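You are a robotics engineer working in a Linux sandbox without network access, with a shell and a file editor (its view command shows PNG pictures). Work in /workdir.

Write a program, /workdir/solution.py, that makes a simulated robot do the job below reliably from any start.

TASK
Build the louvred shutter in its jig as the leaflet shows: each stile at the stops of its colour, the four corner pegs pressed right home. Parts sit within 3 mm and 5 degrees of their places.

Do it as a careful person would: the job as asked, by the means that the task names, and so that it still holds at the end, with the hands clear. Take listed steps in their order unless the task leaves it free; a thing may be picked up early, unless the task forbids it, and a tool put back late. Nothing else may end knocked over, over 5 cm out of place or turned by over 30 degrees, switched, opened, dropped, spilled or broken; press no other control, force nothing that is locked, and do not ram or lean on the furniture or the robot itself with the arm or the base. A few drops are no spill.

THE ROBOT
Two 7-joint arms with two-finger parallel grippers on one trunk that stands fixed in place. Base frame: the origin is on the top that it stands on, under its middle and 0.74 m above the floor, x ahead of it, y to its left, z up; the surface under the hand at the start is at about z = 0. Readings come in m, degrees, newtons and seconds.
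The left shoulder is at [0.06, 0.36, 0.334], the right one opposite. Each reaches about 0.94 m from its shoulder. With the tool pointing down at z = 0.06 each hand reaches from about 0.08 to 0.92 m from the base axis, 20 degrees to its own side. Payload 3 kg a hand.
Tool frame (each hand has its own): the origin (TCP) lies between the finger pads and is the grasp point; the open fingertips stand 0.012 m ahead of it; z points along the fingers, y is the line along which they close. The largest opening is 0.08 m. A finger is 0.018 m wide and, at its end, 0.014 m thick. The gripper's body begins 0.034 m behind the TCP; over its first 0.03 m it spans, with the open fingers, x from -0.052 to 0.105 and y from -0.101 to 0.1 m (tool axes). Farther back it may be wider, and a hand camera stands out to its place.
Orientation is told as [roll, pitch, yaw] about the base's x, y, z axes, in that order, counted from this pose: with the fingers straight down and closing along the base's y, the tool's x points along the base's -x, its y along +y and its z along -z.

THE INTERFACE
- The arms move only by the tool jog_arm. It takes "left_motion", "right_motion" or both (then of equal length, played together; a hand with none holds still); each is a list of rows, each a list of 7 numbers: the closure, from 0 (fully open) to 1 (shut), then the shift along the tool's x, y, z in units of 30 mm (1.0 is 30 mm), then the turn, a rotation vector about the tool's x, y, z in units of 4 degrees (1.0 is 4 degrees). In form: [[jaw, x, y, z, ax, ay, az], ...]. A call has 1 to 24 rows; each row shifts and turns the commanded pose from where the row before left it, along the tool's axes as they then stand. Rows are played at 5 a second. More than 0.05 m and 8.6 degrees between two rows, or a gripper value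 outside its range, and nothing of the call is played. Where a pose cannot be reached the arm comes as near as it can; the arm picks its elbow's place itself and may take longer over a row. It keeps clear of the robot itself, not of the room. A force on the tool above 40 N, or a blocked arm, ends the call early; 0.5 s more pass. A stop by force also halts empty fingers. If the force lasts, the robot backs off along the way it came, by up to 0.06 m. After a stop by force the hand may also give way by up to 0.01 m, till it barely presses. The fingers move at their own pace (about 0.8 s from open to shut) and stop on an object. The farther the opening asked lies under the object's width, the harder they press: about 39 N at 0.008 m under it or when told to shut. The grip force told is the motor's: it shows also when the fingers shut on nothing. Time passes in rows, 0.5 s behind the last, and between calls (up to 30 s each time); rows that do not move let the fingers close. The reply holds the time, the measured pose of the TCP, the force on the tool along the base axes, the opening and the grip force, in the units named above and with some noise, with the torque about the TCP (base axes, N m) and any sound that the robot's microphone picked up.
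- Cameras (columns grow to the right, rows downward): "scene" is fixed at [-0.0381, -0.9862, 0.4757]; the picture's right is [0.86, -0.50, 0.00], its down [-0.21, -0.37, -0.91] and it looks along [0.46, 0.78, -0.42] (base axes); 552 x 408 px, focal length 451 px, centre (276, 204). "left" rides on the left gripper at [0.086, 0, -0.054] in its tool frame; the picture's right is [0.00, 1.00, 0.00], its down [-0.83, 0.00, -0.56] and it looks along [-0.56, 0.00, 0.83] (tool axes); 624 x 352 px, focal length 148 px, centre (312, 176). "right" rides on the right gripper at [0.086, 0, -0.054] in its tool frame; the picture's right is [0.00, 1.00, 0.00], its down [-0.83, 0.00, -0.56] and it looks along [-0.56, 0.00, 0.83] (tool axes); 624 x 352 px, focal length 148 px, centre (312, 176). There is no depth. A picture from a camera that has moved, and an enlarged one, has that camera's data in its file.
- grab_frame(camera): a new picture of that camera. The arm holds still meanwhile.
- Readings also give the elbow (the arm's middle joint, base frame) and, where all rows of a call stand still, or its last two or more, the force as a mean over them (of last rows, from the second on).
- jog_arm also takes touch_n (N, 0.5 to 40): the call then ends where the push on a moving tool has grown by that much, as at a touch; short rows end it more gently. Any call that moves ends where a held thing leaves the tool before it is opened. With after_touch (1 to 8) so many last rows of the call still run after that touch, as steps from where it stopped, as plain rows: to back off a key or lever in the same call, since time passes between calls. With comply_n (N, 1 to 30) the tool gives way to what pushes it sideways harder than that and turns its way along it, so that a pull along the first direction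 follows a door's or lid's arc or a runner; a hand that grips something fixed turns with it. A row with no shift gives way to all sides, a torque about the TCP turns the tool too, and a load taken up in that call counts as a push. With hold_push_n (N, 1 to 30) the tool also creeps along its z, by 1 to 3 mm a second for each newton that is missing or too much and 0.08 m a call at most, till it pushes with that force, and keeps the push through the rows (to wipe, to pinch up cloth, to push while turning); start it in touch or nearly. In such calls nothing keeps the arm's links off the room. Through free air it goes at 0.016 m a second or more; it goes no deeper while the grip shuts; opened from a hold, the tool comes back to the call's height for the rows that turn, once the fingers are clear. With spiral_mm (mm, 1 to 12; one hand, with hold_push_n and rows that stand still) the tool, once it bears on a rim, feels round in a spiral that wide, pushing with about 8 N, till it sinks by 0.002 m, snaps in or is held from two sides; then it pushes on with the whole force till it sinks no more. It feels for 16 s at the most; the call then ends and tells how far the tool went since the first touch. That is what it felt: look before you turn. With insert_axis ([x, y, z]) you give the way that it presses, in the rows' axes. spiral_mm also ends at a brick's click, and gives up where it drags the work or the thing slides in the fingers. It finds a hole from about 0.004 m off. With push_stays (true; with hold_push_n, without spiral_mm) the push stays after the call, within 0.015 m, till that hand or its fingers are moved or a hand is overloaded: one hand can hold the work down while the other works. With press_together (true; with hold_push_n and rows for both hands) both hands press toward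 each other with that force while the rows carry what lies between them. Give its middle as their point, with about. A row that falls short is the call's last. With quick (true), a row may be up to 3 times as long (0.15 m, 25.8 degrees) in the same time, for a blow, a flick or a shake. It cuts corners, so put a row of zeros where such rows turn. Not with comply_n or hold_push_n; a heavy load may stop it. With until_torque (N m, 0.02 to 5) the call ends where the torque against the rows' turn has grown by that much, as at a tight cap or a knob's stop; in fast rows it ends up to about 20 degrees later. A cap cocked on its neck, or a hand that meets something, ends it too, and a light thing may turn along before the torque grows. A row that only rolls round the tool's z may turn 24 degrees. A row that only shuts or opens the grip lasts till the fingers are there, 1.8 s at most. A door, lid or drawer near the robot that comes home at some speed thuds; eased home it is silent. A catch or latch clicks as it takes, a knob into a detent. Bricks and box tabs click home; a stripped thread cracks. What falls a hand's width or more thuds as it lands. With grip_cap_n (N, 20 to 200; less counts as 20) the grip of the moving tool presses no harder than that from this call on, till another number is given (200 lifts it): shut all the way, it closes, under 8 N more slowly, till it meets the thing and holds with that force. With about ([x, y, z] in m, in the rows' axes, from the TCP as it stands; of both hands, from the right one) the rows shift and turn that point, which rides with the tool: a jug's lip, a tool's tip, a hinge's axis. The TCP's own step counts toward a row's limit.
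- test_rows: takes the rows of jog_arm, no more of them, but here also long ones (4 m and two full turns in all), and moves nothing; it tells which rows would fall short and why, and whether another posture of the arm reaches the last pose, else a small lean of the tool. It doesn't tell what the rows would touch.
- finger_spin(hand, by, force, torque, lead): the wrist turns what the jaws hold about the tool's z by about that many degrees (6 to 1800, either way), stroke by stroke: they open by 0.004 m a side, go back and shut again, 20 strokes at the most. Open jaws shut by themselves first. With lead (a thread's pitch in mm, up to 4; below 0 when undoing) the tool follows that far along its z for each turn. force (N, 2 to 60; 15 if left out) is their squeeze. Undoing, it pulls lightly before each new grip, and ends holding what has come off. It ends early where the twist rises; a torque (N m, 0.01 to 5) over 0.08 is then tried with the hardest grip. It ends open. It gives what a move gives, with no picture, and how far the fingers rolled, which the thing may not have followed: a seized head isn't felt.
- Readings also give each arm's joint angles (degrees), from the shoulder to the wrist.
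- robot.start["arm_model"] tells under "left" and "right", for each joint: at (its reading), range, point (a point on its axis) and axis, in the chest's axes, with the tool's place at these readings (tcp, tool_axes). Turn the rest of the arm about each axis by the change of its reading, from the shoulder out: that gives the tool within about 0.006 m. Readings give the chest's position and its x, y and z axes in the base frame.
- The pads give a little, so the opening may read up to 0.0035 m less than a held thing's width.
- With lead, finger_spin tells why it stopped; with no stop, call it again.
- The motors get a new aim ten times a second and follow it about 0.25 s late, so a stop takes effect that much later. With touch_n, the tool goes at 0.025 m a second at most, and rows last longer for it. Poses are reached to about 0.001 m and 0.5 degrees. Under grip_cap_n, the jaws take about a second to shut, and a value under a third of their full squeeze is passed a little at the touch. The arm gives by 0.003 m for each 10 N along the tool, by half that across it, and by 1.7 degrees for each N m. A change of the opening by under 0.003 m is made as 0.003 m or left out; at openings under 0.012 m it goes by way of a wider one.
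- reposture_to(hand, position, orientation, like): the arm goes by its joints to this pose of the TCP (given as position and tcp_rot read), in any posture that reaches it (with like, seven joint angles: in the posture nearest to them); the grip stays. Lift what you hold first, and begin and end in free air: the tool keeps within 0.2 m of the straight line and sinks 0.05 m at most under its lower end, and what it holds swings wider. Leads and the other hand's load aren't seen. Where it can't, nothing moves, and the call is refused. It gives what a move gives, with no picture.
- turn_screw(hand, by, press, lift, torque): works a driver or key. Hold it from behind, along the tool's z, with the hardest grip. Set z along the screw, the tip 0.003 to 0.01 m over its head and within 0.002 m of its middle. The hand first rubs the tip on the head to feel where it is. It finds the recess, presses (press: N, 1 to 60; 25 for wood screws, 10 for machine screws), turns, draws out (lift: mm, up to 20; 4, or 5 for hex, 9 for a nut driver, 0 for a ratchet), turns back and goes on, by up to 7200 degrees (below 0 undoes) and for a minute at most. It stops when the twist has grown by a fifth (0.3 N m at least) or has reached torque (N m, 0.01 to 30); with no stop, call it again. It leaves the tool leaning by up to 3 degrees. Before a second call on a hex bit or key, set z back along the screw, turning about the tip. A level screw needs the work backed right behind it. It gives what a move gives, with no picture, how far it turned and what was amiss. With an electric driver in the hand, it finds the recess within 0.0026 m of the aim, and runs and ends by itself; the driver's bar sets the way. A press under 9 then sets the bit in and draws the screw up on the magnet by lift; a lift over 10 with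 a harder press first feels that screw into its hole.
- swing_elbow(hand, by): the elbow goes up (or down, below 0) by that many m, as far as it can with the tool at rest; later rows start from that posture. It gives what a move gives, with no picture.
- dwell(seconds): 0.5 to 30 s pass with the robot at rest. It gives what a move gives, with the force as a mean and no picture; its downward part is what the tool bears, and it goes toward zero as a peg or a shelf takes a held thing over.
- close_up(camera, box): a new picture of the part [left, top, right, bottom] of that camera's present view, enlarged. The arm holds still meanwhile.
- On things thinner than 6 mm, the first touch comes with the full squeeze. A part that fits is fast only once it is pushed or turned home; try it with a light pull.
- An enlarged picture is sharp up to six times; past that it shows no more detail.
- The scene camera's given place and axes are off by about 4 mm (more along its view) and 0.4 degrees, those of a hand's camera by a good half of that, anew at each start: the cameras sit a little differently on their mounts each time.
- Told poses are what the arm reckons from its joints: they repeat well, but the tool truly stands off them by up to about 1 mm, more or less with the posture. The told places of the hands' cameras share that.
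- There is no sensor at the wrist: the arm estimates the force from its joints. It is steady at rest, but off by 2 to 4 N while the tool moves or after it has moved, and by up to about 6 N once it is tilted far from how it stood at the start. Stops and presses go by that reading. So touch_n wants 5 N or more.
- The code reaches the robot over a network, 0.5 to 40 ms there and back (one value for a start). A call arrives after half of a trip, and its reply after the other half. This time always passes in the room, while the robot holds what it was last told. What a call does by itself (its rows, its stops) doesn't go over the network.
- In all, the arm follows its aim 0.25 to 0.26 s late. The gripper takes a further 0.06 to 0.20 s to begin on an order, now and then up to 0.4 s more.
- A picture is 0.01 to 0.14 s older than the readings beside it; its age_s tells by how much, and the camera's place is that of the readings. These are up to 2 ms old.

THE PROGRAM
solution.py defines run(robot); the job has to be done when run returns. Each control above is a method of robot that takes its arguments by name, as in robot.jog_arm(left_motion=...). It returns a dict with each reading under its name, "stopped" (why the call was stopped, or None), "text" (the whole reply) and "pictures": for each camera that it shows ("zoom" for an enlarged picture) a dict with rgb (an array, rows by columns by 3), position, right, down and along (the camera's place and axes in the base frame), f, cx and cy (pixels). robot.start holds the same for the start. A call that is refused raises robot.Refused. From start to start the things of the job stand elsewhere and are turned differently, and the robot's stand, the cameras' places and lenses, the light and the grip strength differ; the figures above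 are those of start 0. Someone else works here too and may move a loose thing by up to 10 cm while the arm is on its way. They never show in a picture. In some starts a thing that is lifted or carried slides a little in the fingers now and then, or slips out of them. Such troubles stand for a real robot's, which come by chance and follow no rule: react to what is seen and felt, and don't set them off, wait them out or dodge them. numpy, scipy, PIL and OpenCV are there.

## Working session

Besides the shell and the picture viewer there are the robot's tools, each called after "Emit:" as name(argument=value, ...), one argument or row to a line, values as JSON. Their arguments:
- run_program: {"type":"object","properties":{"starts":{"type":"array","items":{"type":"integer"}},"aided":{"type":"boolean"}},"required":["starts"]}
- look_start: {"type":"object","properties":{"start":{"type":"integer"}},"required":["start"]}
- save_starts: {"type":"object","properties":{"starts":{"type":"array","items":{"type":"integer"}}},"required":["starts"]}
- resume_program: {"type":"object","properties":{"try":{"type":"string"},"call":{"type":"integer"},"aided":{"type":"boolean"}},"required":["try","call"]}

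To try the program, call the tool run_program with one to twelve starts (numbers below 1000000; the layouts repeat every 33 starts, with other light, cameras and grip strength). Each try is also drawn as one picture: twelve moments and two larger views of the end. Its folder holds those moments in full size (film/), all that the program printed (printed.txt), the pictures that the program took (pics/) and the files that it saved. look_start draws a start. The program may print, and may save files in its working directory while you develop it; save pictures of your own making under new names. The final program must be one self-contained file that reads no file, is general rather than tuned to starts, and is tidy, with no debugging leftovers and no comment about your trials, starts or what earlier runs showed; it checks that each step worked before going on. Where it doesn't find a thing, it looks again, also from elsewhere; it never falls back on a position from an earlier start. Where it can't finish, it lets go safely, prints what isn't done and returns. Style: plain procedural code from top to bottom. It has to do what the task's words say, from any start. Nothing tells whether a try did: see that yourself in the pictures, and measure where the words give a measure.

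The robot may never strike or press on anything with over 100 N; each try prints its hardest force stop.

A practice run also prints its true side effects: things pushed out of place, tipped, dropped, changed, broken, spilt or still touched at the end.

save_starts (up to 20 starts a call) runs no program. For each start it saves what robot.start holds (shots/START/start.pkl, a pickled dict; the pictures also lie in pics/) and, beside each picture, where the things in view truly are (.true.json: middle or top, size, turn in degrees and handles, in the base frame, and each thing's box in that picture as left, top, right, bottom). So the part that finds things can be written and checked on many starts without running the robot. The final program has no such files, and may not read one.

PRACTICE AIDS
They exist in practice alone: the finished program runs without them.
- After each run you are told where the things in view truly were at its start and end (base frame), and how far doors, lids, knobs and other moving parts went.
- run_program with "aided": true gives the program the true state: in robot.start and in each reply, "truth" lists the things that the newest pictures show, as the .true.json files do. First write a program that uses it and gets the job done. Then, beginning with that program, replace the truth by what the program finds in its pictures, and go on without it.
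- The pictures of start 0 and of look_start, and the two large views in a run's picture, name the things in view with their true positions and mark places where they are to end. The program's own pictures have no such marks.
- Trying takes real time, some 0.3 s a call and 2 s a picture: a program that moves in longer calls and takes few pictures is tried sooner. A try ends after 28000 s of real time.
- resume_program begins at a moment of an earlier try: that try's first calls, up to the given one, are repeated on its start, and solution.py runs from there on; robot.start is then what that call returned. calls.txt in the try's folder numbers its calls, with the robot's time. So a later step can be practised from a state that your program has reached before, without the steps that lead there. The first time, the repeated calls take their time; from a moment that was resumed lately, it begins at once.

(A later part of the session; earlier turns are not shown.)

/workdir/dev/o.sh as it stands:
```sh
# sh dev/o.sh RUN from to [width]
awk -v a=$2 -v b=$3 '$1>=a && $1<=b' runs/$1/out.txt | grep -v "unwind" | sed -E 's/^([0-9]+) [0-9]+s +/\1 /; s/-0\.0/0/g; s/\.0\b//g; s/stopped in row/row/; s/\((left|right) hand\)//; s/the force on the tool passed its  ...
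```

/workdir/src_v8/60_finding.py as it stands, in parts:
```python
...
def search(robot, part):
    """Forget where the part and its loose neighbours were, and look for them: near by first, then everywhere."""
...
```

Emit:
run_program(
  starts=[61,71,72,73,74,75,76,77,78,79,80,81],
)

```text
start 61: the program ran to its end; ended at 1007 s after 601 calls; force stops 0; side effects: none; picture: runs/041_start61/film.png
truly, at the start (base frame, m): front shutter stile middle [0.399, 0.34, 0.018], turned -2.0 degrees; cover strip middle [0.319, 0.409, 0.005], turned -3.0 degrees; shutter rail middle [0.443, -0.315, 0.023], turned 174.0 degrees; back shutter stile middle [0.327, 0.268, 0.018], turned 4.0 degrees; cover strip middle [0.372, 0.553, 0.005], turned 29.0 degrees; shutter rail middle [0.66, -0.317, 0.023], turned -22.0 degrees; louvre slat middle [0.29, -0.213, 0.023], turned -90.0 degrees; louvre slat middle [0.29, -0.247, 0.023], turned -90.0 degrees; louvre slat middle [0.29, -0.281, 0.023], turned -90.0 degrees; louvre slat middle [0.29, -0.315, 0.023], turned -90.0 degrees; louvre slat middle [0.29, -0.349, 0.023], turned -90.0 degrees; louvre slat middle [0.29, -0.383, 0.023], turned -90.0 degrees; louvre slat middle [0.29, -0.417, 0.023], turned -90.0 degrees; corner peg middle [0.309, -0.485, 0.034], turned -90.0 degrees; corner peg middle [0.351, -0.485, 0.034], turned -90.0 degrees; corner peg middle [0.393, -0.485, 0.034], turned -90.0 degrees
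truly, at the end (base frame, m): front shutter stile middle [0.238, 0.03, 0.03], turned -90.0 degrees; cover strip middle [0.432, 0.03, 0.052], turned -90.0 degrees; shutter rail middle [0.335, 0.18, 0.035], turned -90.0 degrees; back shutter stile middle [0.432, 0.03, 0.03], turned -90.0 degrees; cover strip middle [0.238, 0.03, 0.052], turned -90.0 degrees; shutter rail middle [0.335, -0.12, 0.035], turned -90.0 degrees; louvre slat middle [0.335, 0.132, 0.032], turned -90.0 degrees; louvre slat middle [0.335, 0.1, 0.032], turned -90.0 degrees; louvre slat middle [0.334, 0.068, 0.032], turned -90.0 degrees; louvre slat middle [0.335, 0.036, 0.032], turned -90.0 degrees; louvre slat middle [0.335, 0.004, 0.032], turned -90.0 degrees; louvre slat middle [0.335, -0.028, 0.032], turned -90.0 degrees; louvre slat middle [0.335, -0.06, 0.032], turned -90.0 degrees; corner peg middle [0.238, -0.12, 0.044], turned 0.0 degrees; corner peg middle [0.238, 0.18, 0.045], turned 1.0 degrees; corner peg middle [0.432, 0.18, 0.045], turned 0.0 degrees
The shutter is built.

start 71: the program ran to its end; ended at 1020 s after 596 calls; force stops 1, the hardest at 42 N; side effects: none; picture: runs/041_start71/film.png
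truly, at the start (base frame, m): front shutter stile middle [0.37, 0.345, 0.018], turned 0.0 degrees; cover strip middle [0.474, 0.467, 0.005], turned -1.0 degrees; shutter rail middle [0.432, -0.28, 0.023], turned 7.0 degrees; back shutter stile middle [0.346, 0.252, 0.018], turned 3.0 degrees; cover strip middle [0.207, 0.56, 0.005], turned 170.0 degrees; shutter rail middle [0.551, -0.287, 0.023], turned -3.0 degrees; louvre slat middle [0.29, -0.213, 0.023], turned -90.0 degrees; louvre slat middle [0.29, -0.247, 0.023], turned -90.0 degrees; louvre slat middle [0.29, -0.281, 0.023], turned -90.0 degrees; louvre slat middle [0.29, -0.315, 0.023], turned -90.0 degrees; louvre slat middle [0.29, -0.349, 0.023], turned -90.0 degrees; louvre slat middle [0.29, -0.383, 0.023], turned -90.0 degrees; louvre slat middle [0.29, -0.417, 0.023], turned -90.0 degrees; corner peg middle [0.309, -0.485, 0.034], turned -90.0 degrees; corner peg middle [0.351, -0.485, 0.034], turned -90.0 degrees; corner peg middle [0.393, -0.485, 0.034], turned -90.0 degrees
truly, at the end (base frame, m): front shutter stile middle [0.238, 0.03, 0.03], turned -90.0 degrees; cover strip middle [0.432, 0.03, 0.052], turned -90.0 degrees; shutter rail middle [0.335, 0.18, 0.035], turned 90.0 degrees; back shutter stile middle [0.432, 0.03, 0.03], turned -90.0 degrees; cover strip middle [0.238, 0.03, 0.052], turned 90.0 degrees; shutter rail middle [0.335, -0.12, 0.035], turned -90.0 degrees; louvre slat middle [0.335, 0.132, 0.032], turned -90.0 degrees; louvre slat middle [0.336, 0.1, 0.032], turned -90.0 degrees; louvre slat middle [0.335, 0.068, 0.032], turned -90.0 degrees; louvre slat middle [0.334, 0.036, 0.032], turned -90.0 degrees; louvre slat middle [0.335, 0.004, 0.032], turned -90.0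 degrees; louvre slat middle [0.335, -0.028, 0.032], turned -90.0 degrees; louvre slat middle [0.334, -0.06, 0.032], turned -90.0 degrees; corner peg middle [0.238, -0.121, 0.044], turned -1.0 degrees; corner peg middle [0.432, 0.18, 0.045], turned 0.0 degrees; corner peg middle [0.432, -0.119, 0.045], turned -28.0 degrees
The shutter is built.

start 72: the program ran to its end; ended at 1043 s after 610 calls; force stops 0; side effects: none; picture: runs/041_start72/film.png
truly, at the start (base frame, m): front shutter stile middle [0.438, 0.335, 0.018], turned -3.0 degrees; cover strip middle [0.49, 0.434, 0.005], turned 3.0 degrees; shutter rail middle [0.524, -0.453, 0.023], turned -11.0 degrees; back shutter stile middle [0.331, 0.253, 0.018], turned 4.0 degrees; cover strip middle [0.241, 0.545, 0.005], turned 170.0 degrees; shutter rail middle [0.532, -0.241, 0.023], turned -107.0 degrees; louvre slat middle [0.29, -0.213, 0.023], turned -90.0 degrees; louvre slat middle [0.29, -0.247, 0.023], turned -90.0 degrees; louvre slat middle [0.29, -0.281, 0.023], turned -90.0 degrees; louvre slat middle [0.29, -0.315, 0.023], turned -90.0 degrees; louvre slat middle [0.29, -0.349, 0.023], turned -90.0 degrees; louvre slat middle [0.29, -0.383, 0.023], turned -90.0 degrees; louvre slat middle [0.29, -0.417, 0.023], turned -90.0 degrees; corner peg middle [0.267, -0.485, 0.034], turned -90.0 degrees; corner peg middle [0.309, -0.485, 0.034], turned -90.0 degrees; corner peg middle [0.351, -0.485, 0.034], turned -90.0 degrees
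truly, at the end (base frame, m): front shutter stile middle [0.238, 0.03, 0.03], turned -90.0 degrees; cover strip middle [0.432, 0.03, 0.052], turned -90.0 degrees; shutter rail middle [0.335, -0.12, 0.035], turned -90.0 degrees; back shutter stile middle [0.432, 0.03, 0.03], turned -90.0 degrees; cover strip middle [0.239, 0.03, 0.052], turned 90.0 degrees; shutter rail middle [0.335, 0.18, 0.035], turned 90.0 degrees; louvre slat middle [0.336, 0.132, 0.032], turned -90.0 degrees; louvre slat middle [0.334, 0.1, 0.032], turned -90.0 degrees; louvre slat middle [0.335, 0.068, 0.032], turned -90.0 degrees; louvre slat middle [0.335, 0.036, 0.032], turned -90.0 degrees; louvre slat middle [0.335, 0.004, 0.032], turned -90.0 degrees; louvre slat middle [0.336, -0.028, 0.032], turned -90.0 degrees; louvre slat middle [0.335, -0.06, 0.032], turned -90.0 degrees; corner peg middle [0.238, -0.12, 0.045], turned 2.0 degrees; corner peg middle [0.432, 0.18, 0.045], turned -5.0 degrees; corner peg middle [0.432, -0.12, 0.045], turned -29.0 degrees
The shutter is built.

start 73: the program ran to its end; ended at 993 s after 589 calls; force stops 0; side effects: none; picture: runs/041_start73/film.png
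truly, at the start (base frame, m): front shutter stile middle [0.437, 0.349, 0.018], turned 0.0 degrees; cover strip middle [0.351, 0.412, 0.005], turned 0.0 degrees; shutter rail middle [0.454, -0.34, 0.023], turned 3.0 degrees; back shutter stile middle [0.334, 0.264, 0.018], turned 2.0 degrees; cover strip middle [0.284, 0.5, 0.005], turned 1.0 degrees; shutter rail middle [0.595, -0.334, 0.023], turned -29.0 degrees; louvre slat middle [0.29, -0.213, 0.023], turned -90.0 degrees; louvre slat middle [0.29, -0.247, 0.023], turned -90.0 degrees; louvre slat middle [0.29, -0.281, 0.023], turned -90.0 degrees; louvre slat middle [0.29, -0.315, 0.023], turned -90.0 degrees; louvre slat middle [0.29, -0.349, 0.023], turned -90.0 degrees; louvre slat middle [0.29, -0.383, 0.023], turned -90.0 degrees; louvre slat middle [0.29, -0.417, 0.023], turned -90.0 degrees; corner peg middle [0.267, -0.485, 0.034], turned -90.0 degrees; corner peg middle [0.309, -0.485, 0.034], turned -90.0 degrees; corner peg middle [0.351, -0.485, 0.034], turned -90.0 degrees
truly, at the end (base frame, m): front shutter stile middle [0.238, 0.03, 0.03], turned -90.0 degrees; cover strip middle [0.432, 0.03, 0.052], turned -90.0 degrees; shutter rail middle [0.335, 0.18, 0.035], turned 90.0 degrees; back shutter stile middle [0.432, 0.03, 0.03], turned -90.0 degrees; cover strip middle [0.238, 0.03, 0.052], turned -90.0 degrees; shutter rail middle [0.335, -0.12, 0.035], turned -90.0 degrees; louvre slat middle [0.336, 0.132, 0.032], turned -90.0 degrees; louvre slat middle [0.334, 0.1, 0.032], turned -90.0 degrees; louvre slat middle [0.335, 0.068, 0.032], turned -90.0 degrees; louvre slat middle [0.335, 0.036, 0.032], turned -90.0 degrees; louvre slat middle [0.335, 0.004, 0.032], turned -90.0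 degrees; louvre slat middle [0.335, -0.028, 0.032], turned -90.0 degrees; louvre slat middle [0.334, -0.06, 0.032], turned -90.0 degrees; corner peg middle [0.238, -0.12, 0.045], turned 1.0 degrees; corner peg middle [0.432, 0.18, 0.045], turned -1.0 degrees; corner peg middle [0.432, -0.12, 0.045], turned -30.0 degrees
The shutter is built.

start 74: the program ran to its end; ended at 1003 s after 591 calls; force stops 0; side effects: none; picture: runs/041_start74/film.png
truly, at the start (base frame, m): front shutter stile middle [0.316, 0.348, 0.018], turned -1.0 degrees; cover strip middle [0.415, 0.411, 0.005], turned 0.0 degrees; shutter rail middle [0.453, -0.309, 0.023], turned -5.0 degrees; back shutter stile middle [0.324, 0.259, 0.018], turned 4.0 degrees; cover strip middle [0.387, 0.495, 0.005], turned 172.0 degrees; shutter rail middle [0.569, -0.295, 0.023], turned -157.0 degrees; louvre slat middle [0.29, -0.213, 0.023], turned -90.0 degrees; louvre slat middle [0.29, -0.247, 0.023], turned -90.0 degrees; louvre slat middle [0.29, -0.281, 0.023], turned -90.0 degrees; louvre slat middle [0.29, -0.315, 0.023], turned -90.0 degrees; louvre slat middle [0.29, -0.349, 0.023], turned -90.0 degrees; louvre slat middle [0.29, -0.383, 0.023], turned -90.0 degrees; louvre slat middle [0.29, -0.417, 0.023], turned -90.0 degrees; corner peg middle [0.309, -0.485, 0.034], turned -90.0 degrees; corner peg middle [0.351, -0.485, 0.034], turned -90.0 degrees; corner peg middle [0.393, -0.485, 0.034], turned -90.0 degrees
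truly, at the end (base frame, m): front shutter stile middle [0.238, 0.03, 0.03], turned -90.0 degrees; cover strip middle [0.432, 0.03, 0.052], turned -90.0 degrees; shutter rail middle [0.335, 0.18, 0.035], turned 90.0 degrees; back shutter stile middle [0.432, 0.03, 0.03], turned -90.0 degrees; cover strip middle [0.239, 0.03, 0.052], turned 90.0 degrees; shutter rail middle [0.335, -0.12, 0.035], turned 90.0 degrees; louvre slat middle [0.336, 0.132, 0.032], turned -90.0 degrees; louvre slat middle [0.334, 0.1, 0.032], turned -90.0 degrees; louvre slat middle [0.334, 0.068, 0.032], turned -90.0 degrees; louvre slat middle [0.335, 0.036, 0.032], turned -90.0 degrees; louvre slat middle [0.335, 0.004, 0.032], turned -90.0 degrees; louvre slat middle [0.335, -0.028, 0.032], turned -90.0 degrees; louvre slat middle [0.334, -0.06, 0.032], turned -90.0 degrees; corner peg middle [0.239, -0.12, 0.045], turned 2.0 degrees; corner peg middle [0.432, 0.18, 0.045], turned 0.0 degrees; corner peg middle [0.432, -0.119, 0.045], turned -30.0 degrees
The shutter is built.

start 75: the program ran to its end; ended at 1018 s after 610 calls; force stops 0; side effects: none; picture: runs/041_start75/film.png
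truly, at the start (base frame, m): front shutter stile middle [0.395, 0.354, 0.018], turned -2.0 degrees; cover strip middle [0.37, 0.415, 0.005], turned 0.0 degrees; shutter rail middle [0.42, -0.301, 0.023], turned -4.0 degrees; back shutter stile middle [0.332, 0.275, 0.018], turned -4.0 degrees; cover strip middle [0.346, 0.508, 0.005], turned 9.0 degrees; shutter rail middle [0.612, -0.286, 0.023], turned -24.0 degrees; louvre slat middle [0.29, -0.213, 0.023], turned -90.0 degrees; louvre slat middle [0.29, -0.247, 0.023], turned -90.0 degrees; louvre slat middle [0.29, -0.281, 0.023], turned -90.0 degrees; louvre slat middle [0.29, -0.315, 0.023], turned -90.0 degrees; louvre slat middle [0.29, -0.349, 0.023], turned -90.0 degrees; louvre slat middle [0.29, -0.383, 0.023], turned -90.0 degrees; louvre slat middle [0.29, -0.417, 0.023], turned -90.0 degrees; corner peg middle [0.267, -0.485, 0.034], turned -90.0 degrees; corner peg middle [0.309, -0.485, 0.034], turned -90.0 degrees; corner peg middle [0.351, -0.485, 0.034], turned -90.0 degrees
truly, at the end (base frame, m): front shutter stile middle [0.238, 0.03, 0.03], turned -90.0 degrees; cover strip middle [0.432, 0.03, 0.052], turned -90.0 degrees; shutter rail middle [0.335, 0.18, 0.035], turned 90.0 degrees; back shutter stile middle [0.432, 0.03, 0.03], turned -90.0 degrees; cover strip middle [0.238, 0.03, 0.052], turned -90.0 degrees; shutter rail middle [0.335, -0.12, 0.035], turned -90.0 degrees; louvre slat middle [0.334, 0.132, 0.032], turned -90.0 degrees; louvre slat middle [0.334, 0.1, 0.032], turned -90.0 degrees; louvre slat middle [0.334, 0.068, 0.032], turned -90.0 degrees; louvre slat middle [0.335, 0.036, 0.032], turned -90.0 degrees; louvre slat middle [0.335, 0.004, 0.032], turned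 -90.0 degrees; louvre slat middle [0.335, -0.028, 0.032], turned -90.0 degrees; louvre slat middle [0.336, -0.06, 0.032], turned -90.0 degrees; corner peg middle [0.238, -0.12, 0.045], turned 0.0 degrees; corner peg middle [0.237, 0.18, 0.045], turned 0.0 degrees; corner peg middle [0.432, 0.18, 0.045], turned 0.0 degrees
The shutter is built.

start 76: the program ran to its end; ended at 1015 s after 605 calls; force stops 0; side effects: none; picture: runs/041_start76/film.png
truly, at the start (base frame, m): front shutter stile middle [0.342, 0.354, 0.018], turned 1.0 degrees; cover strip middle [0.397, 0.413, 0.005], turned -1.0 degrees; shutter rail middle [0.487, -0.282, 0.023], turned 0.0 degrees; back shutter stile middle [0.47, 0.279, 0.018], turned 0.0 degrees; cover strip middle [0.278, 0.511, 0.005], turned 13.0 degrees; shutter rail middle [0.391, -0.581, 0.023], turned 105.0 degrees; louvre slat middle [0.29, -0.213, 0.023], turned -90.0 degrees; louvre slat middle [0.29, -0.247, 0.023], turned -90.0 degrees; louvre slat middle [0.29, -0.281, 0.023], turned -90.0 degrees; louvre slat middle [0.29, -0.315, 0.023], turned -90.0 degrees; louvre slat middle [0.29, -0.349, 0.023], turned -90.0 degrees; louvre slat middle [0.29, -0.383, 0.023], turned -90.0 degrees; louvre slat middle [0.29, -0.417, 0.023], turned -90.0 degrees; corner peg middle [0.267, -0.485, 0.034], turned -90.0 degrees; corner peg middle [0.309, -0.485, 0.034], turned -90.0 degrees; corner peg middle [0.351, -0.485, 0.034], turned -90.0 degrees
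truly, at the end (base frame, m): front shutter stile middle [0.238, 0.03, 0.03], turned -90.0 degrees; cover strip middle [0.432, 0.03, 0.052], turned -90.0 degrees; shutter rail middle [0.335, 0.18, 0.035], turned 90.0 degrees; back shutter stile middle [0.432, 0.03, 0.03], turned -90.0 degrees; cover strip middle [0.238, 0.03, 0.052], turned -90.0 degrees; shutter rail middle [0.335, -0.12, 0.035], turned 90.0 degrees; louvre slat middle [0.334, 0.132, 0.032], turned -90.0 degrees; louvre slat middle [0.335, 0.1, 0.032], turned -90.0 degrees; louvre slat middle [0.335, 0.068, 0.032], turned -90.0 degrees; louvre slat middle [0.335, 0.036, 0.032], turned -90.0 degrees; louvre slat middle [0.335, 0.004, 0.032], turned -90.0 degrees; louvre slat middle [0.335, -0.028, 0.032], turned -90.0 degrees; louvre slat middle [0.334, -0.06, 0.032], turned -90.0 degrees; corner peg middle [0.239, -0.119, 0.045], turned 2.0 degrees; corner peg middle [0.432, 0.18, 0.045], turned -1.0 degrees; corner peg middle [0.432, -0.12, 0.045], turned -29.0 degrees
The shutter is built.

start 77: the program ran to its end; ended at 974 s after 585 calls; force stops 0; side effects: none; picture: runs/041_start77/film.png
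truly, at the start (base frame, m): front shutter stile middle [0.363, 0.376, 0.018], turned 0.0 degrees; cover strip middle [0.483, 0.436, 0.005], turned -2.0 degrees; shutter rail middle [0.435, -0.33, 0.023], turned 1.0 degrees; back shutter stile middle [0.402, 0.291, 0.018], turned 9.0 degrees; cover strip middle [0.402, 0.577, 0.005], turned 173.0 degrees; shutter rail middle [0.6, -0.309, 0.023], turned -68.0 degrees; louvre slat middle [0.29, -0.213, 0.023], turned -90.0 degrees; louvre slat middle [0.29, -0.247, 0.023], turned -90.0 degrees; louvre slat middle [0.29, -0.281, 0.023], turned -90.0 degrees; louvre slat middle [0.29, -0.315, 0.023], turned -90.0 degrees; louvre slat middle [0.29, -0.349, 0.023], turned -90.0 degrees; louvre slat middle [0.29, -0.383, 0.023], turned -90.0 degrees; louvre slat middle [0.29, -0.417, 0.023], turned -90.0 degrees; corner peg middle [0.267, -0.485, 0.034], turned -90.0 degrees; corner peg middle [0.309, -0.485, 0.034], turned -90.0 degrees; corner peg middle [0.351, -0.485, 0.034], turned -90.0 degrees
truly, at the end (base frame, m): front shutter stile middle [0.238, 0.03, 0.03], turned -90.0 degrees; cover strip middle [0.432, 0.03, 0.052], turned -90.0 degrees; shutter rail middle [0.335, 0.18, 0.035], turned 90.0 degrees; back shutter stile middle [0.432, 0.03, 0.03], turned -90.0 degrees; cover strip middle [0.239, 0.03, 0.052], turned 90.0 degrees; shutter rail middle [0.335, -0.12, 0.035], turned -90.0 degrees; louvre slat middle [0.335, 0.132, 0.032], turned -90.0 degrees; louvre slat middle [0.336, 0.1, 0.032], turned -90.0 degrees; louvre slat middle [0.335, 0.068, 0.032], turned -90.0 degrees; louvre slat middle [0.335, 0.036, 0.032], turned -90.0 degrees; louvre slat middle [0.335, 0.004, 0.032], turned -90.0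 degrees; louvre slat middle [0.334, -0.028, 0.032], turned -90.0 degrees; louvre slat middle [0.335, -0.06, 0.032], turned -90.0 degrees; corner peg middle [0.239, -0.12, 0.045], turned 0.0 degrees; corner peg middle [0.432, 0.18, 0.045], turned 0.0 degrees; corner peg middle [0.432, -0.12, 0.044], turned -31.0 degrees
The shutter is built.

start 78: the program ran to its end; ended at 1035 s after 626 calls; force stops 0; side effects: none; picture: runs/041_start78/film.png
truly, at the start (base frame, m): front shutter stile middle [0.385, 0.347, 0.018], turned -3.0 degrees; cover strip middle [0.37, 0.415, 0.005], turned 0.0 degrees; shutter rail middle [0.459, -0.325, 0.023], turned -1.0 degrees; back shutter stile middle [0.357, 0.276, 0.018], turned 3.0 degrees; cover strip middle [0.321, 0.497, 0.005], turned 2.0 degrees; shutter rail middle [0.575, -0.291, 0.023], turned -27.0 degrees; louvre slat middle [0.29, -0.213, 0.023], turned -90.0 degrees; louvre slat middle [0.29, -0.247, 0.023], turned -90.0 degrees; louvre slat middle [0.29, -0.281, 0.023], turned -90.0 degrees; louvre slat middle [0.29, -0.315, 0.023], turned -90.0 degrees; louvre slat middle [0.29, -0.349, 0.023], turned -90.0 degrees; louvre slat middle [0.29, -0.383, 0.023], turned -90.0 degrees; louvre slat middle [0.29, -0.417, 0.023], turned -90.0 degrees; corner peg middle [0.267, -0.485, 0.034], turned -90.0 degrees; corner peg middle [0.309, -0.485, 0.034], turned -90.0 degrees; corner peg middle [0.351, -0.485, 0.034], turned -90.0 degrees
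truly, at the end (base frame, m): front shutter stile middle [0.238, 0.03, 0.03], turned -90.0 degrees; cover strip middle [0.432, 0.03, 0.052], turned -90.0 degrees; shutter rail middle [0.335, 0.18, 0.035], turned 90.0 degrees; back shutter stile middle [0.432, 0.03, 0.03], turned -90.0 degrees; cover strip middle [0.239, 0.03, 0.052], turned -90.0 degrees; shutter rail middle [0.335, -0.12, 0.035], turned -90.0 degrees; louvre slat middle [0.335, 0.132, 0.032], turned -90.0 degrees; louvre slat middle [0.335, 0.1, 0.032], turned -90.0 degrees; louvre slat middle [0.335, 0.068, 0.032], turned -90.0 degrees; louvre slat middle [0.335, 0.036, 0.032], turned -90.0 degrees; louvre slat middle [0.335, 0.004, 0.032], turned -90.0 degrees; louvre slat middle [0.336, -0.028, 0.032], turned -90.0 degrees; louvre slat middle [0.335, -0.06, 0.032], turned -90.0 degrees; corner peg middle [0.238, -0.12, 0.045], turned 0.0 degrees; corner peg middle [0.432, 0.18, 0.045], turned 0.0 degrees; corner peg middle [0.432, -0.119, 0.045], turned -30.0 degrees
The shutter is built.

start 79: the program ran to its end; ended at 1016 s after 614 calls; force stops 0; side effects: none; picture: runs/041_start79/film.png
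truly, at the start (base frame, m): front shutter stile middle [0.334, 0.337, 0.018], turned 0.0 degrees; cover strip middle [0.403, 0.455, 0.005], turned -2.0 degrees; shutter rail middle [0.518, -0.219, 0.023], turned 76.0 degrees; back shutter stile middle [0.303, 0.249, 0.018], turned 4.0 degrees; cover strip middle [0.413, 0.547, 0.005], turned -11.0 degrees; shutter rail middle [0.533, -0.464, 0.023], turned -157.0 degrees; louvre slat middle [0.29, -0.213, 0.023], turned -90.0 degrees; louvre slat middle [0.29, -0.247, 0.023], turned -90.0 degrees; louvre slat middle [0.29, -0.281, 0.023], turned -90.0 degrees; louvre slat middle [0.29, -0.315, 0.023], turned -90.0 degrees; louvre slat middle [0.29, -0.349, 0.023], turned -90.0 degrees; louvre slat middle [0.29, -0.383, 0.023], turned -90.0 degrees; louvre slat middle [0.29, -0.417, 0.023], turned -90.0 degrees; corner peg middle [0.267, -0.485, 0.034], turned -90.0 degrees; corner peg middle [0.309, -0.485, 0.034], turned -90.0 degrees; corner peg middle [0.351, -0.485, 0.034], turned -90.0 degrees
truly, at the end (base frame, m): front shutter stile middle [0.238, 0.03, 0.03], turned -90.0 degrees; cover strip middle [0.432, 0.03, 0.052], turned -90.0 degrees; shutter rail middle [0.335, 0.18, 0.035], turned -90.0 degrees; back shutter stile middle [0.432, 0.03, 0.03], turned -90.0 degrees; cover strip middle [0.238, 0.03, 0.052], turned -90.0 degrees; shutter rail middle [0.335, -0.12, 0.035], turned -90.0 degrees; louvre slat middle [0.335, 0.132, 0.032], turned -90.0 degrees; louvre slat middle [0.335, 0.1, 0.032], turned -90.0 degrees; louvre slat middle [0.335, 0.068, 0.032], turned -90.0 degrees; louvre slat middle [0.334, 0.036, 0.032], turned -90.0 degrees; louvre slat middle [0.335, 0.004, 0.032], turned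 -90.0 degrees; louvre slat middle [0.334, -0.028, 0.032], turned -90.0 degrees; louvre slat middle [0.335, -0.06, 0.032], turned -90.0 degrees; corner peg middle [0.238, -0.12, 0.045], turned -1.0 degrees; corner peg middle [0.432, 0.18, 0.045], turned -2.0 degrees; corner peg middle [0.432, -0.12, 0.045], turned -30.0 degrees
The shutter is built.

start 80: the program ran to its end; ended at 1049 s after 617 calls; force stops 0; side effects: none; picture: runs/041_start80/film.png
truly, at the start (base frame, m): front shutter stile middle [0.37, 0.345, 0.018], turned -175.0 degrees; cover strip middle [0.331, 0.421, 0.005], turned -2.0 degrees; shutter rail middle [0.436, -0.339, 0.023], turned -4.0 degrees; back shutter stile middle [0.33, 0.259, 0.018], turned 6.0 degrees; cover strip middle [0.325, 0.499, 0.005], turned -180.0 degrees; shutter rail middle [0.551, -0.337, 0.023], turned -20.0 degrees; louvre slat middle [0.29, -0.213, 0.023], turned -90.0 degrees; louvre slat middle [0.29, -0.247, 0.023], turned -90.0 degrees; louvre slat middle [0.29, -0.281, 0.023], turned -90.0 degrees; louvre slat middle [0.29, -0.315, 0.023], turned -90.0 degrees; louvre slat middle [0.29, -0.349, 0.023], turned -90.0 degrees; louvre slat middle [0.29, -0.383, 0.023], turned -90.0 degrees; louvre slat middle [0.29, -0.417, 0.023], turned -90.0 degrees; corner peg middle [0.267, -0.485, 0.034], turned -90.0 degrees; corner peg middle [0.309, -0.485, 0.034], turned -90.0 degrees; corner peg middle [0.351, -0.485, 0.034], turned -90.0 degrees
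truly, at the end (base frame, m): front shutter stile middle [0.238, 0.03, 0.03], turned -90.0 degrees; cover strip middle [0.432, 0.03, 0.052], turned -90.0 degrees; shutter rail middle [0.335, 0.18, 0.035], turned 90.0 degrees; back shutter stile middle [0.432, 0.03, 0.03], turned -90.0 degrees; cover strip middle [0.238, 0.03, 0.052], turned 90.0 degrees; shutter rail middle [0.335, -0.12, 0.035], turned -90.0 degrees; louvre slat middle [0.334, 0.132, 0.032], turned -90.0 degrees; louvre slat middle [0.335, 0.1, 0.032], turned -90.0 degrees; louvre slat middle [0.335, 0.068, 0.032], turned -90.0 degrees; louvre slat middle [0.335, 0.036, 0.032], turned -90.0 degrees; louvre slat middle [0.335, 0.004, 0.032], turned -90.0 degrees; louvre slat middle [0.334, -0.028, 0.032], turned -90.0 degrees; louvre slat middle [0.335, -0.06, 0.032], turned -90.0 degrees; corner peg middle [0.238, -0.12, 0.045], turned 1.0 degrees; corner peg middle [0.432, 0.18, 0.045], turned -20.0 degrees; corner peg middle [0.433, -0.119, 0.045], turned -30.0 degrees
The shutter is built.

start 81: the program ran to its end; ended at 1072 s after 643 calls; force stops 1, the hardest at 49 N; side effects: none; picture: runs/041_start81/film.png
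truly, at the start (base frame, m): front shutter stile middle [0.405, 0.34, 0.018], turned 1.0 degrees; cover strip middle [0.384, 0.43, 0.005], turned -1.0 degrees; shutter rail middle [0.424, -0.328, 0.023], turned -4.0 degrees; back shutter stile middle [0.37, 0.258, 0.018], turned 2.0 degrees; cover strip middle [0.417, 0.553, 0.005], turned -18.0 degrees; shutter rail middle [0.505, -0.202, 0.023], turned -173.0 degrees; louvre slat middle [0.29, -0.213, 0.023], turned -90.0 degrees; louvre slat middle [0.29, -0.247, 0.023], turned -90.0 degrees; louvre slat middle [0.29, -0.281, 0.023], turned -90.0 degrees; louvre slat middle [0.29, -0.315, 0.023], turned -90.0 degrees; louvre slat middle [0.29, -0.349, 0.023], turned -90.0 degrees; louvre slat middle [0.29, -0.383, 0.023], turned -90.0 degrees; louvre slat middle [0.29, -0.417, 0.023], turned -90.0 degrees; corner peg middle [0.267, -0.485, 0.034], turned -90.0 degrees; corner peg middle [0.309, -0.485, 0.034], turned -90.0 degrees; corner peg middle [0.351, -0.485, 0.034], turned -90.0 degrees
truly, at the end (base frame, m): front shutter stile middle [0.238, 0.03, 0.03], turned -90.0 degrees; cover strip middle [0.432, 0.03, 0.052], turned -90.0 degrees; shutter rail middle [0.335, -0.12, 0.035], turned -90.0 degrees; back shutter stile middle [0.432, 0.03, 0.03], turned -90.0 degrees; cover strip middle [0.239, 0.03, 0.052], turned -90.0 degrees; shutter rail middle [0.335, 0.18, 0.035], turned -90.0 degrees; louvre slat middle [0.335, 0.132, 0.032], turned -90.0 degrees; louvre slat middle [0.336, 0.1, 0.032], turned -90.0 degrees; louvre slat middle [0.336, 0.068, 0.032], turned -90.0 degrees; louvre slat middle [0.334, 0.036, 0.032], turned -90.0 degrees; louvre slat middle [0.335, 0.004, 0.032], turned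 -90.0 degrees; louvre slat middle [0.336, -0.028, 0.032], turned -90.0 degrees; louvre slat middle [0.336, -0.06, 0.032], turned -90.0 degrees; corner peg middle [0.239, -0.119, 0.045], turned 5.0 degrees; corner peg middle [0.432, 0.18, 0.045], turned 0.0 degrees; corner peg middle [0.432, -0.119, 0.045], turned -30.0 degrees
The shutter is built.
```

```bash
cd /workdir; python3 dev/sum2.py 041; for d in runs/041*; do echo -n "$(grep -c 'heard: snap' $d/out.txt) "; done; echo; grep -h "TEXT" runs/041*/out.txt | sed 's/.*TEXT//' | sort | uniq -c | sort -rn | head; grep -H "passed its limit" runs/041*/out.txt | cut -c6-230
```

```text
== runs/041_start61
  [12]@445 p c@463 OK
  [13]@474 p c@492 OK
== runs/041_start71
  [15]@535 p 40N@564 OK
== runs/041_start72
  [6]@295 p c@316 OK
== runs/041_start73
  [2]@161 p c@190 OK
  [15]@531 p c@546 OK
  [16]@559 p c@576 OK
== runs/041_start74
  [1]@130 pickX@133 p c@165 OK
  [12]@443 p c@460 OK
== runs/041_start75
  [0]@108 p c@133 c@134 c@140 OK
  [1]@152 p c@179 OK
  [2]@191 p c@220 OK
  [16]@582 p c@597 OK
== runs/041_start76
  [3]@197 p c@228 OK
  [11]@422 p c@439 OK
  [12]@450 p c@467 OK
  [16]@575 p c@592 OK
== runs/041_start77
  [2]@158 p c@188 OK
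== runs/041_start78
  [1]@134 p c@163 c@169 c@175 c@193 OK
  [16]@596 p c@613 OK
== runs/041_start79
  [2]@188 p c@219 OK
== runs/041_start80
  [6]@287 DROP@296 pickX@296 f55(290 -281 8 0 0 0|0.96) f56(290 -281 7 0 0 0|0.73) p OK
  [11]@432 p c@454 OK
  [12]@465 p c@485 OK
  [14]@527 p c@546 OK
  [16]@590 p c@604 OK
== runs/041_start81
  [9]@382 p c@403 OK
  [11]@444 DROP@455 pickX@455 f102(384 428 0 0 0 -0|0.82) f103(384 428 0 -0 0 -0|0.84) p OK
  [14]@553 p c@572 OK
  [16]@614 p 40N@641 OK
4 4 4 4 4 4 4 4 4 4 4 4 
     48  heard: snap
041_start71/out.txt:564 957s    play r 4 [432.0 -119.8 77.7 0.2 0.1 32.9] err (0.5 1.0 8.5 0.2 -0.3 0.1) F [-0.2, 0.9, 2.1] o 0.0  stopped in row 3 (right hand): the force on the tool passed its limit at 42 N (the reading 
041_start81/out.txt:641 1065s    play r 4 [239.2 -119.6 81.8 0.0 5.9 53.6] err (0.1 0.8 4.6 -0.0 0.0 0.1) F [-0.3, -1.4, -2.3] o 10.0  stopped in row 4 (right hand): the force on the tool passed its limit at 49 N (the reading
```

```bash
cd /workdir && sh dev/o.sh 041_start81 622 645 170 | grep -v unwind; sh dev/o.sh 041_start71 552 568 170 | grep -v unwind
```

```text
622 play r 4 [266.4 -484.9 60.4 0 22 0] err (-0.2 0.6 -0.4 0.2 0.2 0) F [1.2, -1.8, 1.4] o 6.7   
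623 play r 10 [266.4 -484.9 106.5 0 22 0] err (-0.3 0.5 0.2 0.2 0.2 0) F [-1.2, -1.8, -1.7] o 6.7   
623 <pick True
623 >place  right peg[266.3 -484.3 50.6 0 0 0] [-97 -150 15 0 0 0] [0 0 0 0 0 90]
624 play r 23 [237.9 -120.3 132.6 0.3 22.2 90.2] err (0.6 0 -0.4 0.1 0.3 -0.3) F [1.7, 0.1, -2] o 6.7   q[ 42  -9  17 161 -11  47 -23]
625 fit#126 peg [625] [237.9 -119.6 76.2 0.5 -0.5 89.7] d (-0.1 0.4 0 0.4 0.1 0) sup 1.00
625 fit#127 cover strip [625] [238 30 47.3 -0.1 0 -90] d (0.4 0.1 -0.1 0 0 0) sup 1.00
626 play r 6 [238.3 -120.2 117.4 0.1 22.6 90.1] err (0.1 0.3 0.3 0.1 0.3 -0.3) F [-0.5, -1.3, -2] o 6.7   
630 settled (-0.2 0.2 0 -0.1 0 0.3)
631 play r 19 [238.2 -120.2 75.4 0.1 22.6 90.1] err (0 0.8 1.3 -0.2 0.1 0.3) F [0.4, -0.6, 3.8] o 6.7 {'touch_n': 8}  
632 play r 4 [238.2 -120.2 75.4 0.1 22.6 90.1] err (-0.1 0.7 1.4 -0.2 0 0.3) F [1.2, -0.1, -1] o 13.8   
633 play r 9 [238.3 -104.9 112.4 0.1 22.6 90.1] err (0.2 0.5 0.2 -0.2 0 0.3) F [1.6, -1, -2.5] o 13.8   
633 <place True
633 >press_peg  right [-97 -150 15 0 0 0]
634 play r 10 [238.5 -119.1 127.5 0 6 53.5] err (-0.2 0.7 -0.1 0 -0.1 0.2) F [0.5, 0.5, -1.1] o 0   
635 play r 6 [238.5 -119.1 112.5 0 6 53.5] err (-0.1 0.9 -0.1 0 -0.1 0.2) F [0.9, -1.8, -0.5] o 0   
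636 settled (-0.5 -0.4 0 0 -0.1 0.2)
637 play r 19 [238.5 -119.1 82.5 0 6 53.5] err (0.7 0.2 11.3 0.1 -0.1 0.1) F [0.9, -1.1, 1.3] o 0 {'touch_n': 8} row 13 : TOUCH 
638 play r 4 [239.2 -119 90.8 0 5.9 53.6] err (-0.6 -0.2 2.1 0 -0.1 -0.1) F [0.7, -0.7, 7] o 0   
639 play r 4 [239.3 -119 87.8 0 5.9 53.6] err (-0.4 -0.1 3.9 0.1 -0.2 0) F [0.7, -3.8, 13.5] o 0   
640 play r 4 [239.3 -119.2 84.8 0 5.9 53.6] err (0.3 0.4 5.7 -0.1 0.1 -0.1) F [-0.7, -5.7, 17] o 0   
641 TEXT heard: snap
641 play r 4 [239.2 -119.6 81.8 0 5.9 53.6] err (0.1 0.8 4.6 0 0 0.1) F [-0.3, -1.4, -2.3] o 10  row 4 : LIMIT at 49 N 
642 play r 10 [238.5 -119.1 127.5 0 6 53.5] err (0.4 -0.3 1 0.1 -0.1 0.1) F [-0.2, 1.9, -2.5] o 0   
642 <press_peg True
642 <install True
643 play r 19 [420 -520 320 0 15 0] err (-0.2 -0.5 0.8 0.1 0.1 -0.1) F [1.3, 0.6, -1.8] o 0   q[ -3 -18 -18 137 -10  75 -15]
643 JIG left [335 30.3 0.2 0 0 0.1] [0.9 -0.3 -2.8 0.2 0.1 -0.3]
643 JIG right [334.6 29.9 0.3 0 0.1 0] [0.7 -1.3 -2 -0.2 0.1 0.2]
643 END cpu 76
552 settled (-0.3 -0.4 -0.6 0 0.1 0)
553 play r 18 [431.4 -119.1 73.6 -0.1 0.7 60.2] err (0 -0.1 1.8 -0.1 0.2 0) F [-2.1, -0.7, 7.2] o 7 {'touch_n': 8}  
554 play r 4 [431.4 -119.1 73.6 -0.1 0.7 60.2] err (-0.1 -0.2 1.9 0 0.1 0) F [-0.3, 0.1, 1.6] o 13.9   
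555 play r 10 [431.6 -118.6 113.6 -0.1 0.7 60.2] err (0 -0.2 -0.3 -0.1 0.2 0) F [-1, -1.7, 0.1] o 13.9   
555 <place True
555 >press_peg  right [97 -150 15 0 0 0]
556 play r 8 [430.9 -119.8 127.3 0 0 32.9] err (-0.3 -0.4 -0.4 -0.3 -0.2 0) F [0.6, 0, 1.3] o 0   
557 play r 6 [430.9 -119.8 112.3 0 0 32.9] err (-0.5 -0.1 -0.2 -0.3 -0.2 0) F [-0.2, -0.9, 1.2] o 0   
558 settled (-0.4 -0.2 -0.3 0.1 0.2 0)
559 play r 19 [430.9 -119.8 82.3 0 0 32.9] err (1 0.2 9.9 0.1 0.2 0) F [0.3, -0.9, 2.8] o 0 {'touch_n': 8} row 14 : TOUCH 
560 play r 4 [431.9 -119.6 89.2 0.2 0.1 32.9] err (0 -0.1 3 0.1 -0.1 0) F [0.9, -1.1, 6.9] o 0   
561 play r 4 [432 -119.7 86.2 0.2 0.1 32.9] err (0.5 0.1 5.6 0.1 -0.2 0) F [-0.5, -0.9, 14] o 0   
562 play r 4 [432 -119.7 83.2 0.2 0.1 32.9] err (0.4 0.6 7.1 0.2 -0.3 0) F [0.2, -1.1, 17.7] o 0   
563 play r 4 [432.1 -119.7 80.2 0.2 0.1 32.9] err (0.6 1 9.6 0.2 -0.3 0.1) F [-2, -2, 23.4] o 0   
564 TEXT heard: snap
564 play r 4 [432 -119.8 77.7 0.2 0.1 32.9] err (0.5 1 8.5 0.2 -0.3 0.1) F [-0.2, 0.9, 2.1] o 0  row 3 : LIMIT at 42 N 
565 play r 10 [430.9 -119.8 127.3 0 0 32.9] err (0.2 0.3 0.4 0.1 0.3 0) F [-0.2, 0.4, 0.1] o 0   
565 <press_peg True
565 <install True
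565 >install  16
565 >choose_grip peg[266.4 -485.7 4 0 0 0] [-97 -150 15 0 0 0]
565 <choose_grip <right,[0 0 56.5 0 22 0],[0 0 0 0 0 90]>
565 >pick  right peg[266.4 -485.7 4 0 0 0] [0 0 56.5 0 22 0]
566 play r 18 [266.4 -485.7 95.5 0 22 0] err (-0.4 0.3 -0.1 -0.1 0 0.2) F [-1.7, -0.3, 1.6] o 19.9   q[ -7 -10 -22 171 -22  40  -9]
567 fit#100 peg [567] [266.5 -485.1 4 -0.1 0.2 0] d (0.2 0.5 0 -0.1 0.2 0) sup 1.00
568 play r 7 [266.7 -485.1 81.5 0 22 0] err (-0.3 0.5 0.4 -0.1 0 0.2) F [-1.9, -0.8, 0.7] o 19.9 {'touch_n': 12}  
```

View /workdir/runs/041_start81/film.png

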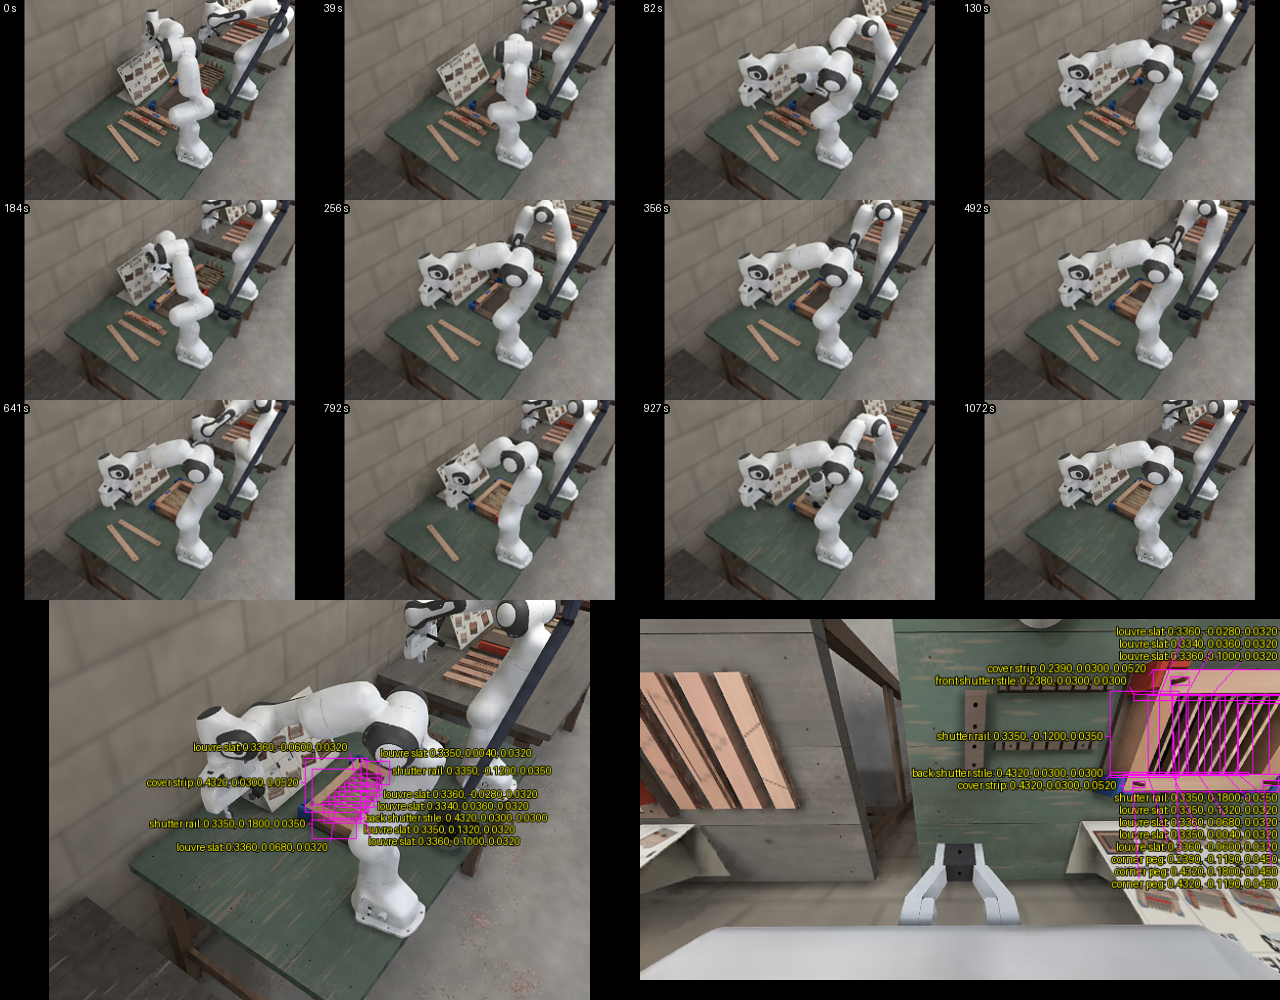

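```bash
cd /workdir && python3 - <<'E'
import glob,re
P=[];O=[];n=0
for d in sorted(glob.glob('runs/0[234]*')):
    try: T=open(d+'/out.txt').read().split('\n')
    except: continue
    inp=False
    for i,l in enumerate(T):
        if '>press_peg' in l: inp=True;n+=1
        if '<press_peg' in l: inp=False
        m=re.search(r'passed its limit at (\d+)',l)
        if m:
            prev=[x for x in T[i-3:i] if 'play' in x]
            f=re.search(r'F \[(.*?)\]',prev[-1]).group(1).split(', ')[2] if prev else ''
            (P if inp else O).append((int(m.group(1)),d[5:],l.split()[0],f,re.search(r' o (\S+)',l).group(1) if ' o ' in l else ''))
print(n,len(P),sorted(P)[::-1][:25]);print(len(O),sorted(O)[::-1][:14])
E
```

```text
333 33 [(60, '035_start62', '610', '27.2', '0.0'), (57, '034_start49', '855', '26.6', '5.8'), (55, '034_start56', '904', '21.3', '3.1'), (55, '032_start53', '554', '21.7', '0.0'), (52, '035_start66', '576', '23.2', '3.1'), (52, '032_start35', '585', '23.9', '0.0'), (51, '034_start46', '628', '20.8', '0.0'), (51, '029_start41', '551', '21.9', '0.0'), (50, '035_start65', '612', '26.8', '0.4'), (50, '032_start53', '583', '26.5', '0.0'), (49, '041_start81', '641', '17.0', '10.0'), (49, '035_start62', '520', '25.9', '0.0'), (48, '035_start65', '522', '29.1', '0.0'), (47, '035_start64', '537', '23.5', '0.0'), (47, '034_start48', '577', '23.0', '0.8'), (45, '035_start60', '563', '18.3', '1.9'), (42, '041_start71', '564', '23.4', '0.0'), (42, '032_start46', '613', '20.1', '0.0'), (41, '029_start40', '621', '17.5', '0.2'), (41, '020_start10', '486', '28.6', '0.0'), (40, '035_start69', '539', '21.2', '0.0'), (40, '035_start68', '517', '18.2', '0.0'), (40, '034_start35', '600', '17.4', '0.0'), (40, '032_start45', '550', '24.7', '0.4'), (40, '032_start35', '554',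 '17.4', '0.3')]
26 [(60, '020_start8', '393', '-3.1', '40.0'), (55, '024_start9', '159', '1.7', '0.2'), (51, '035_start61', '179', '-1.0', '40.0'), (50, '027_start9', '75', '0.7', '0.0'), (48, '028_start28', '1357', '0.2', ''), (48, '028_start28', '1357', '', '58.8'), (45, '020_start31', '258', '-2.6', '39.8'), (41, '024_start9', '111', '1.1', '0.0'), (40, '039_start71', '559', '', ''), (40, '038_start71', '4', '', ''), (40, '037_start71', '2', '', ''), (40, '035_start71', '526', '1.4', '15.1'), (40, '035_start64', '571', '1.6', '20.1'), (40, '032_start46', '215', '5.3', '39.9')]
```

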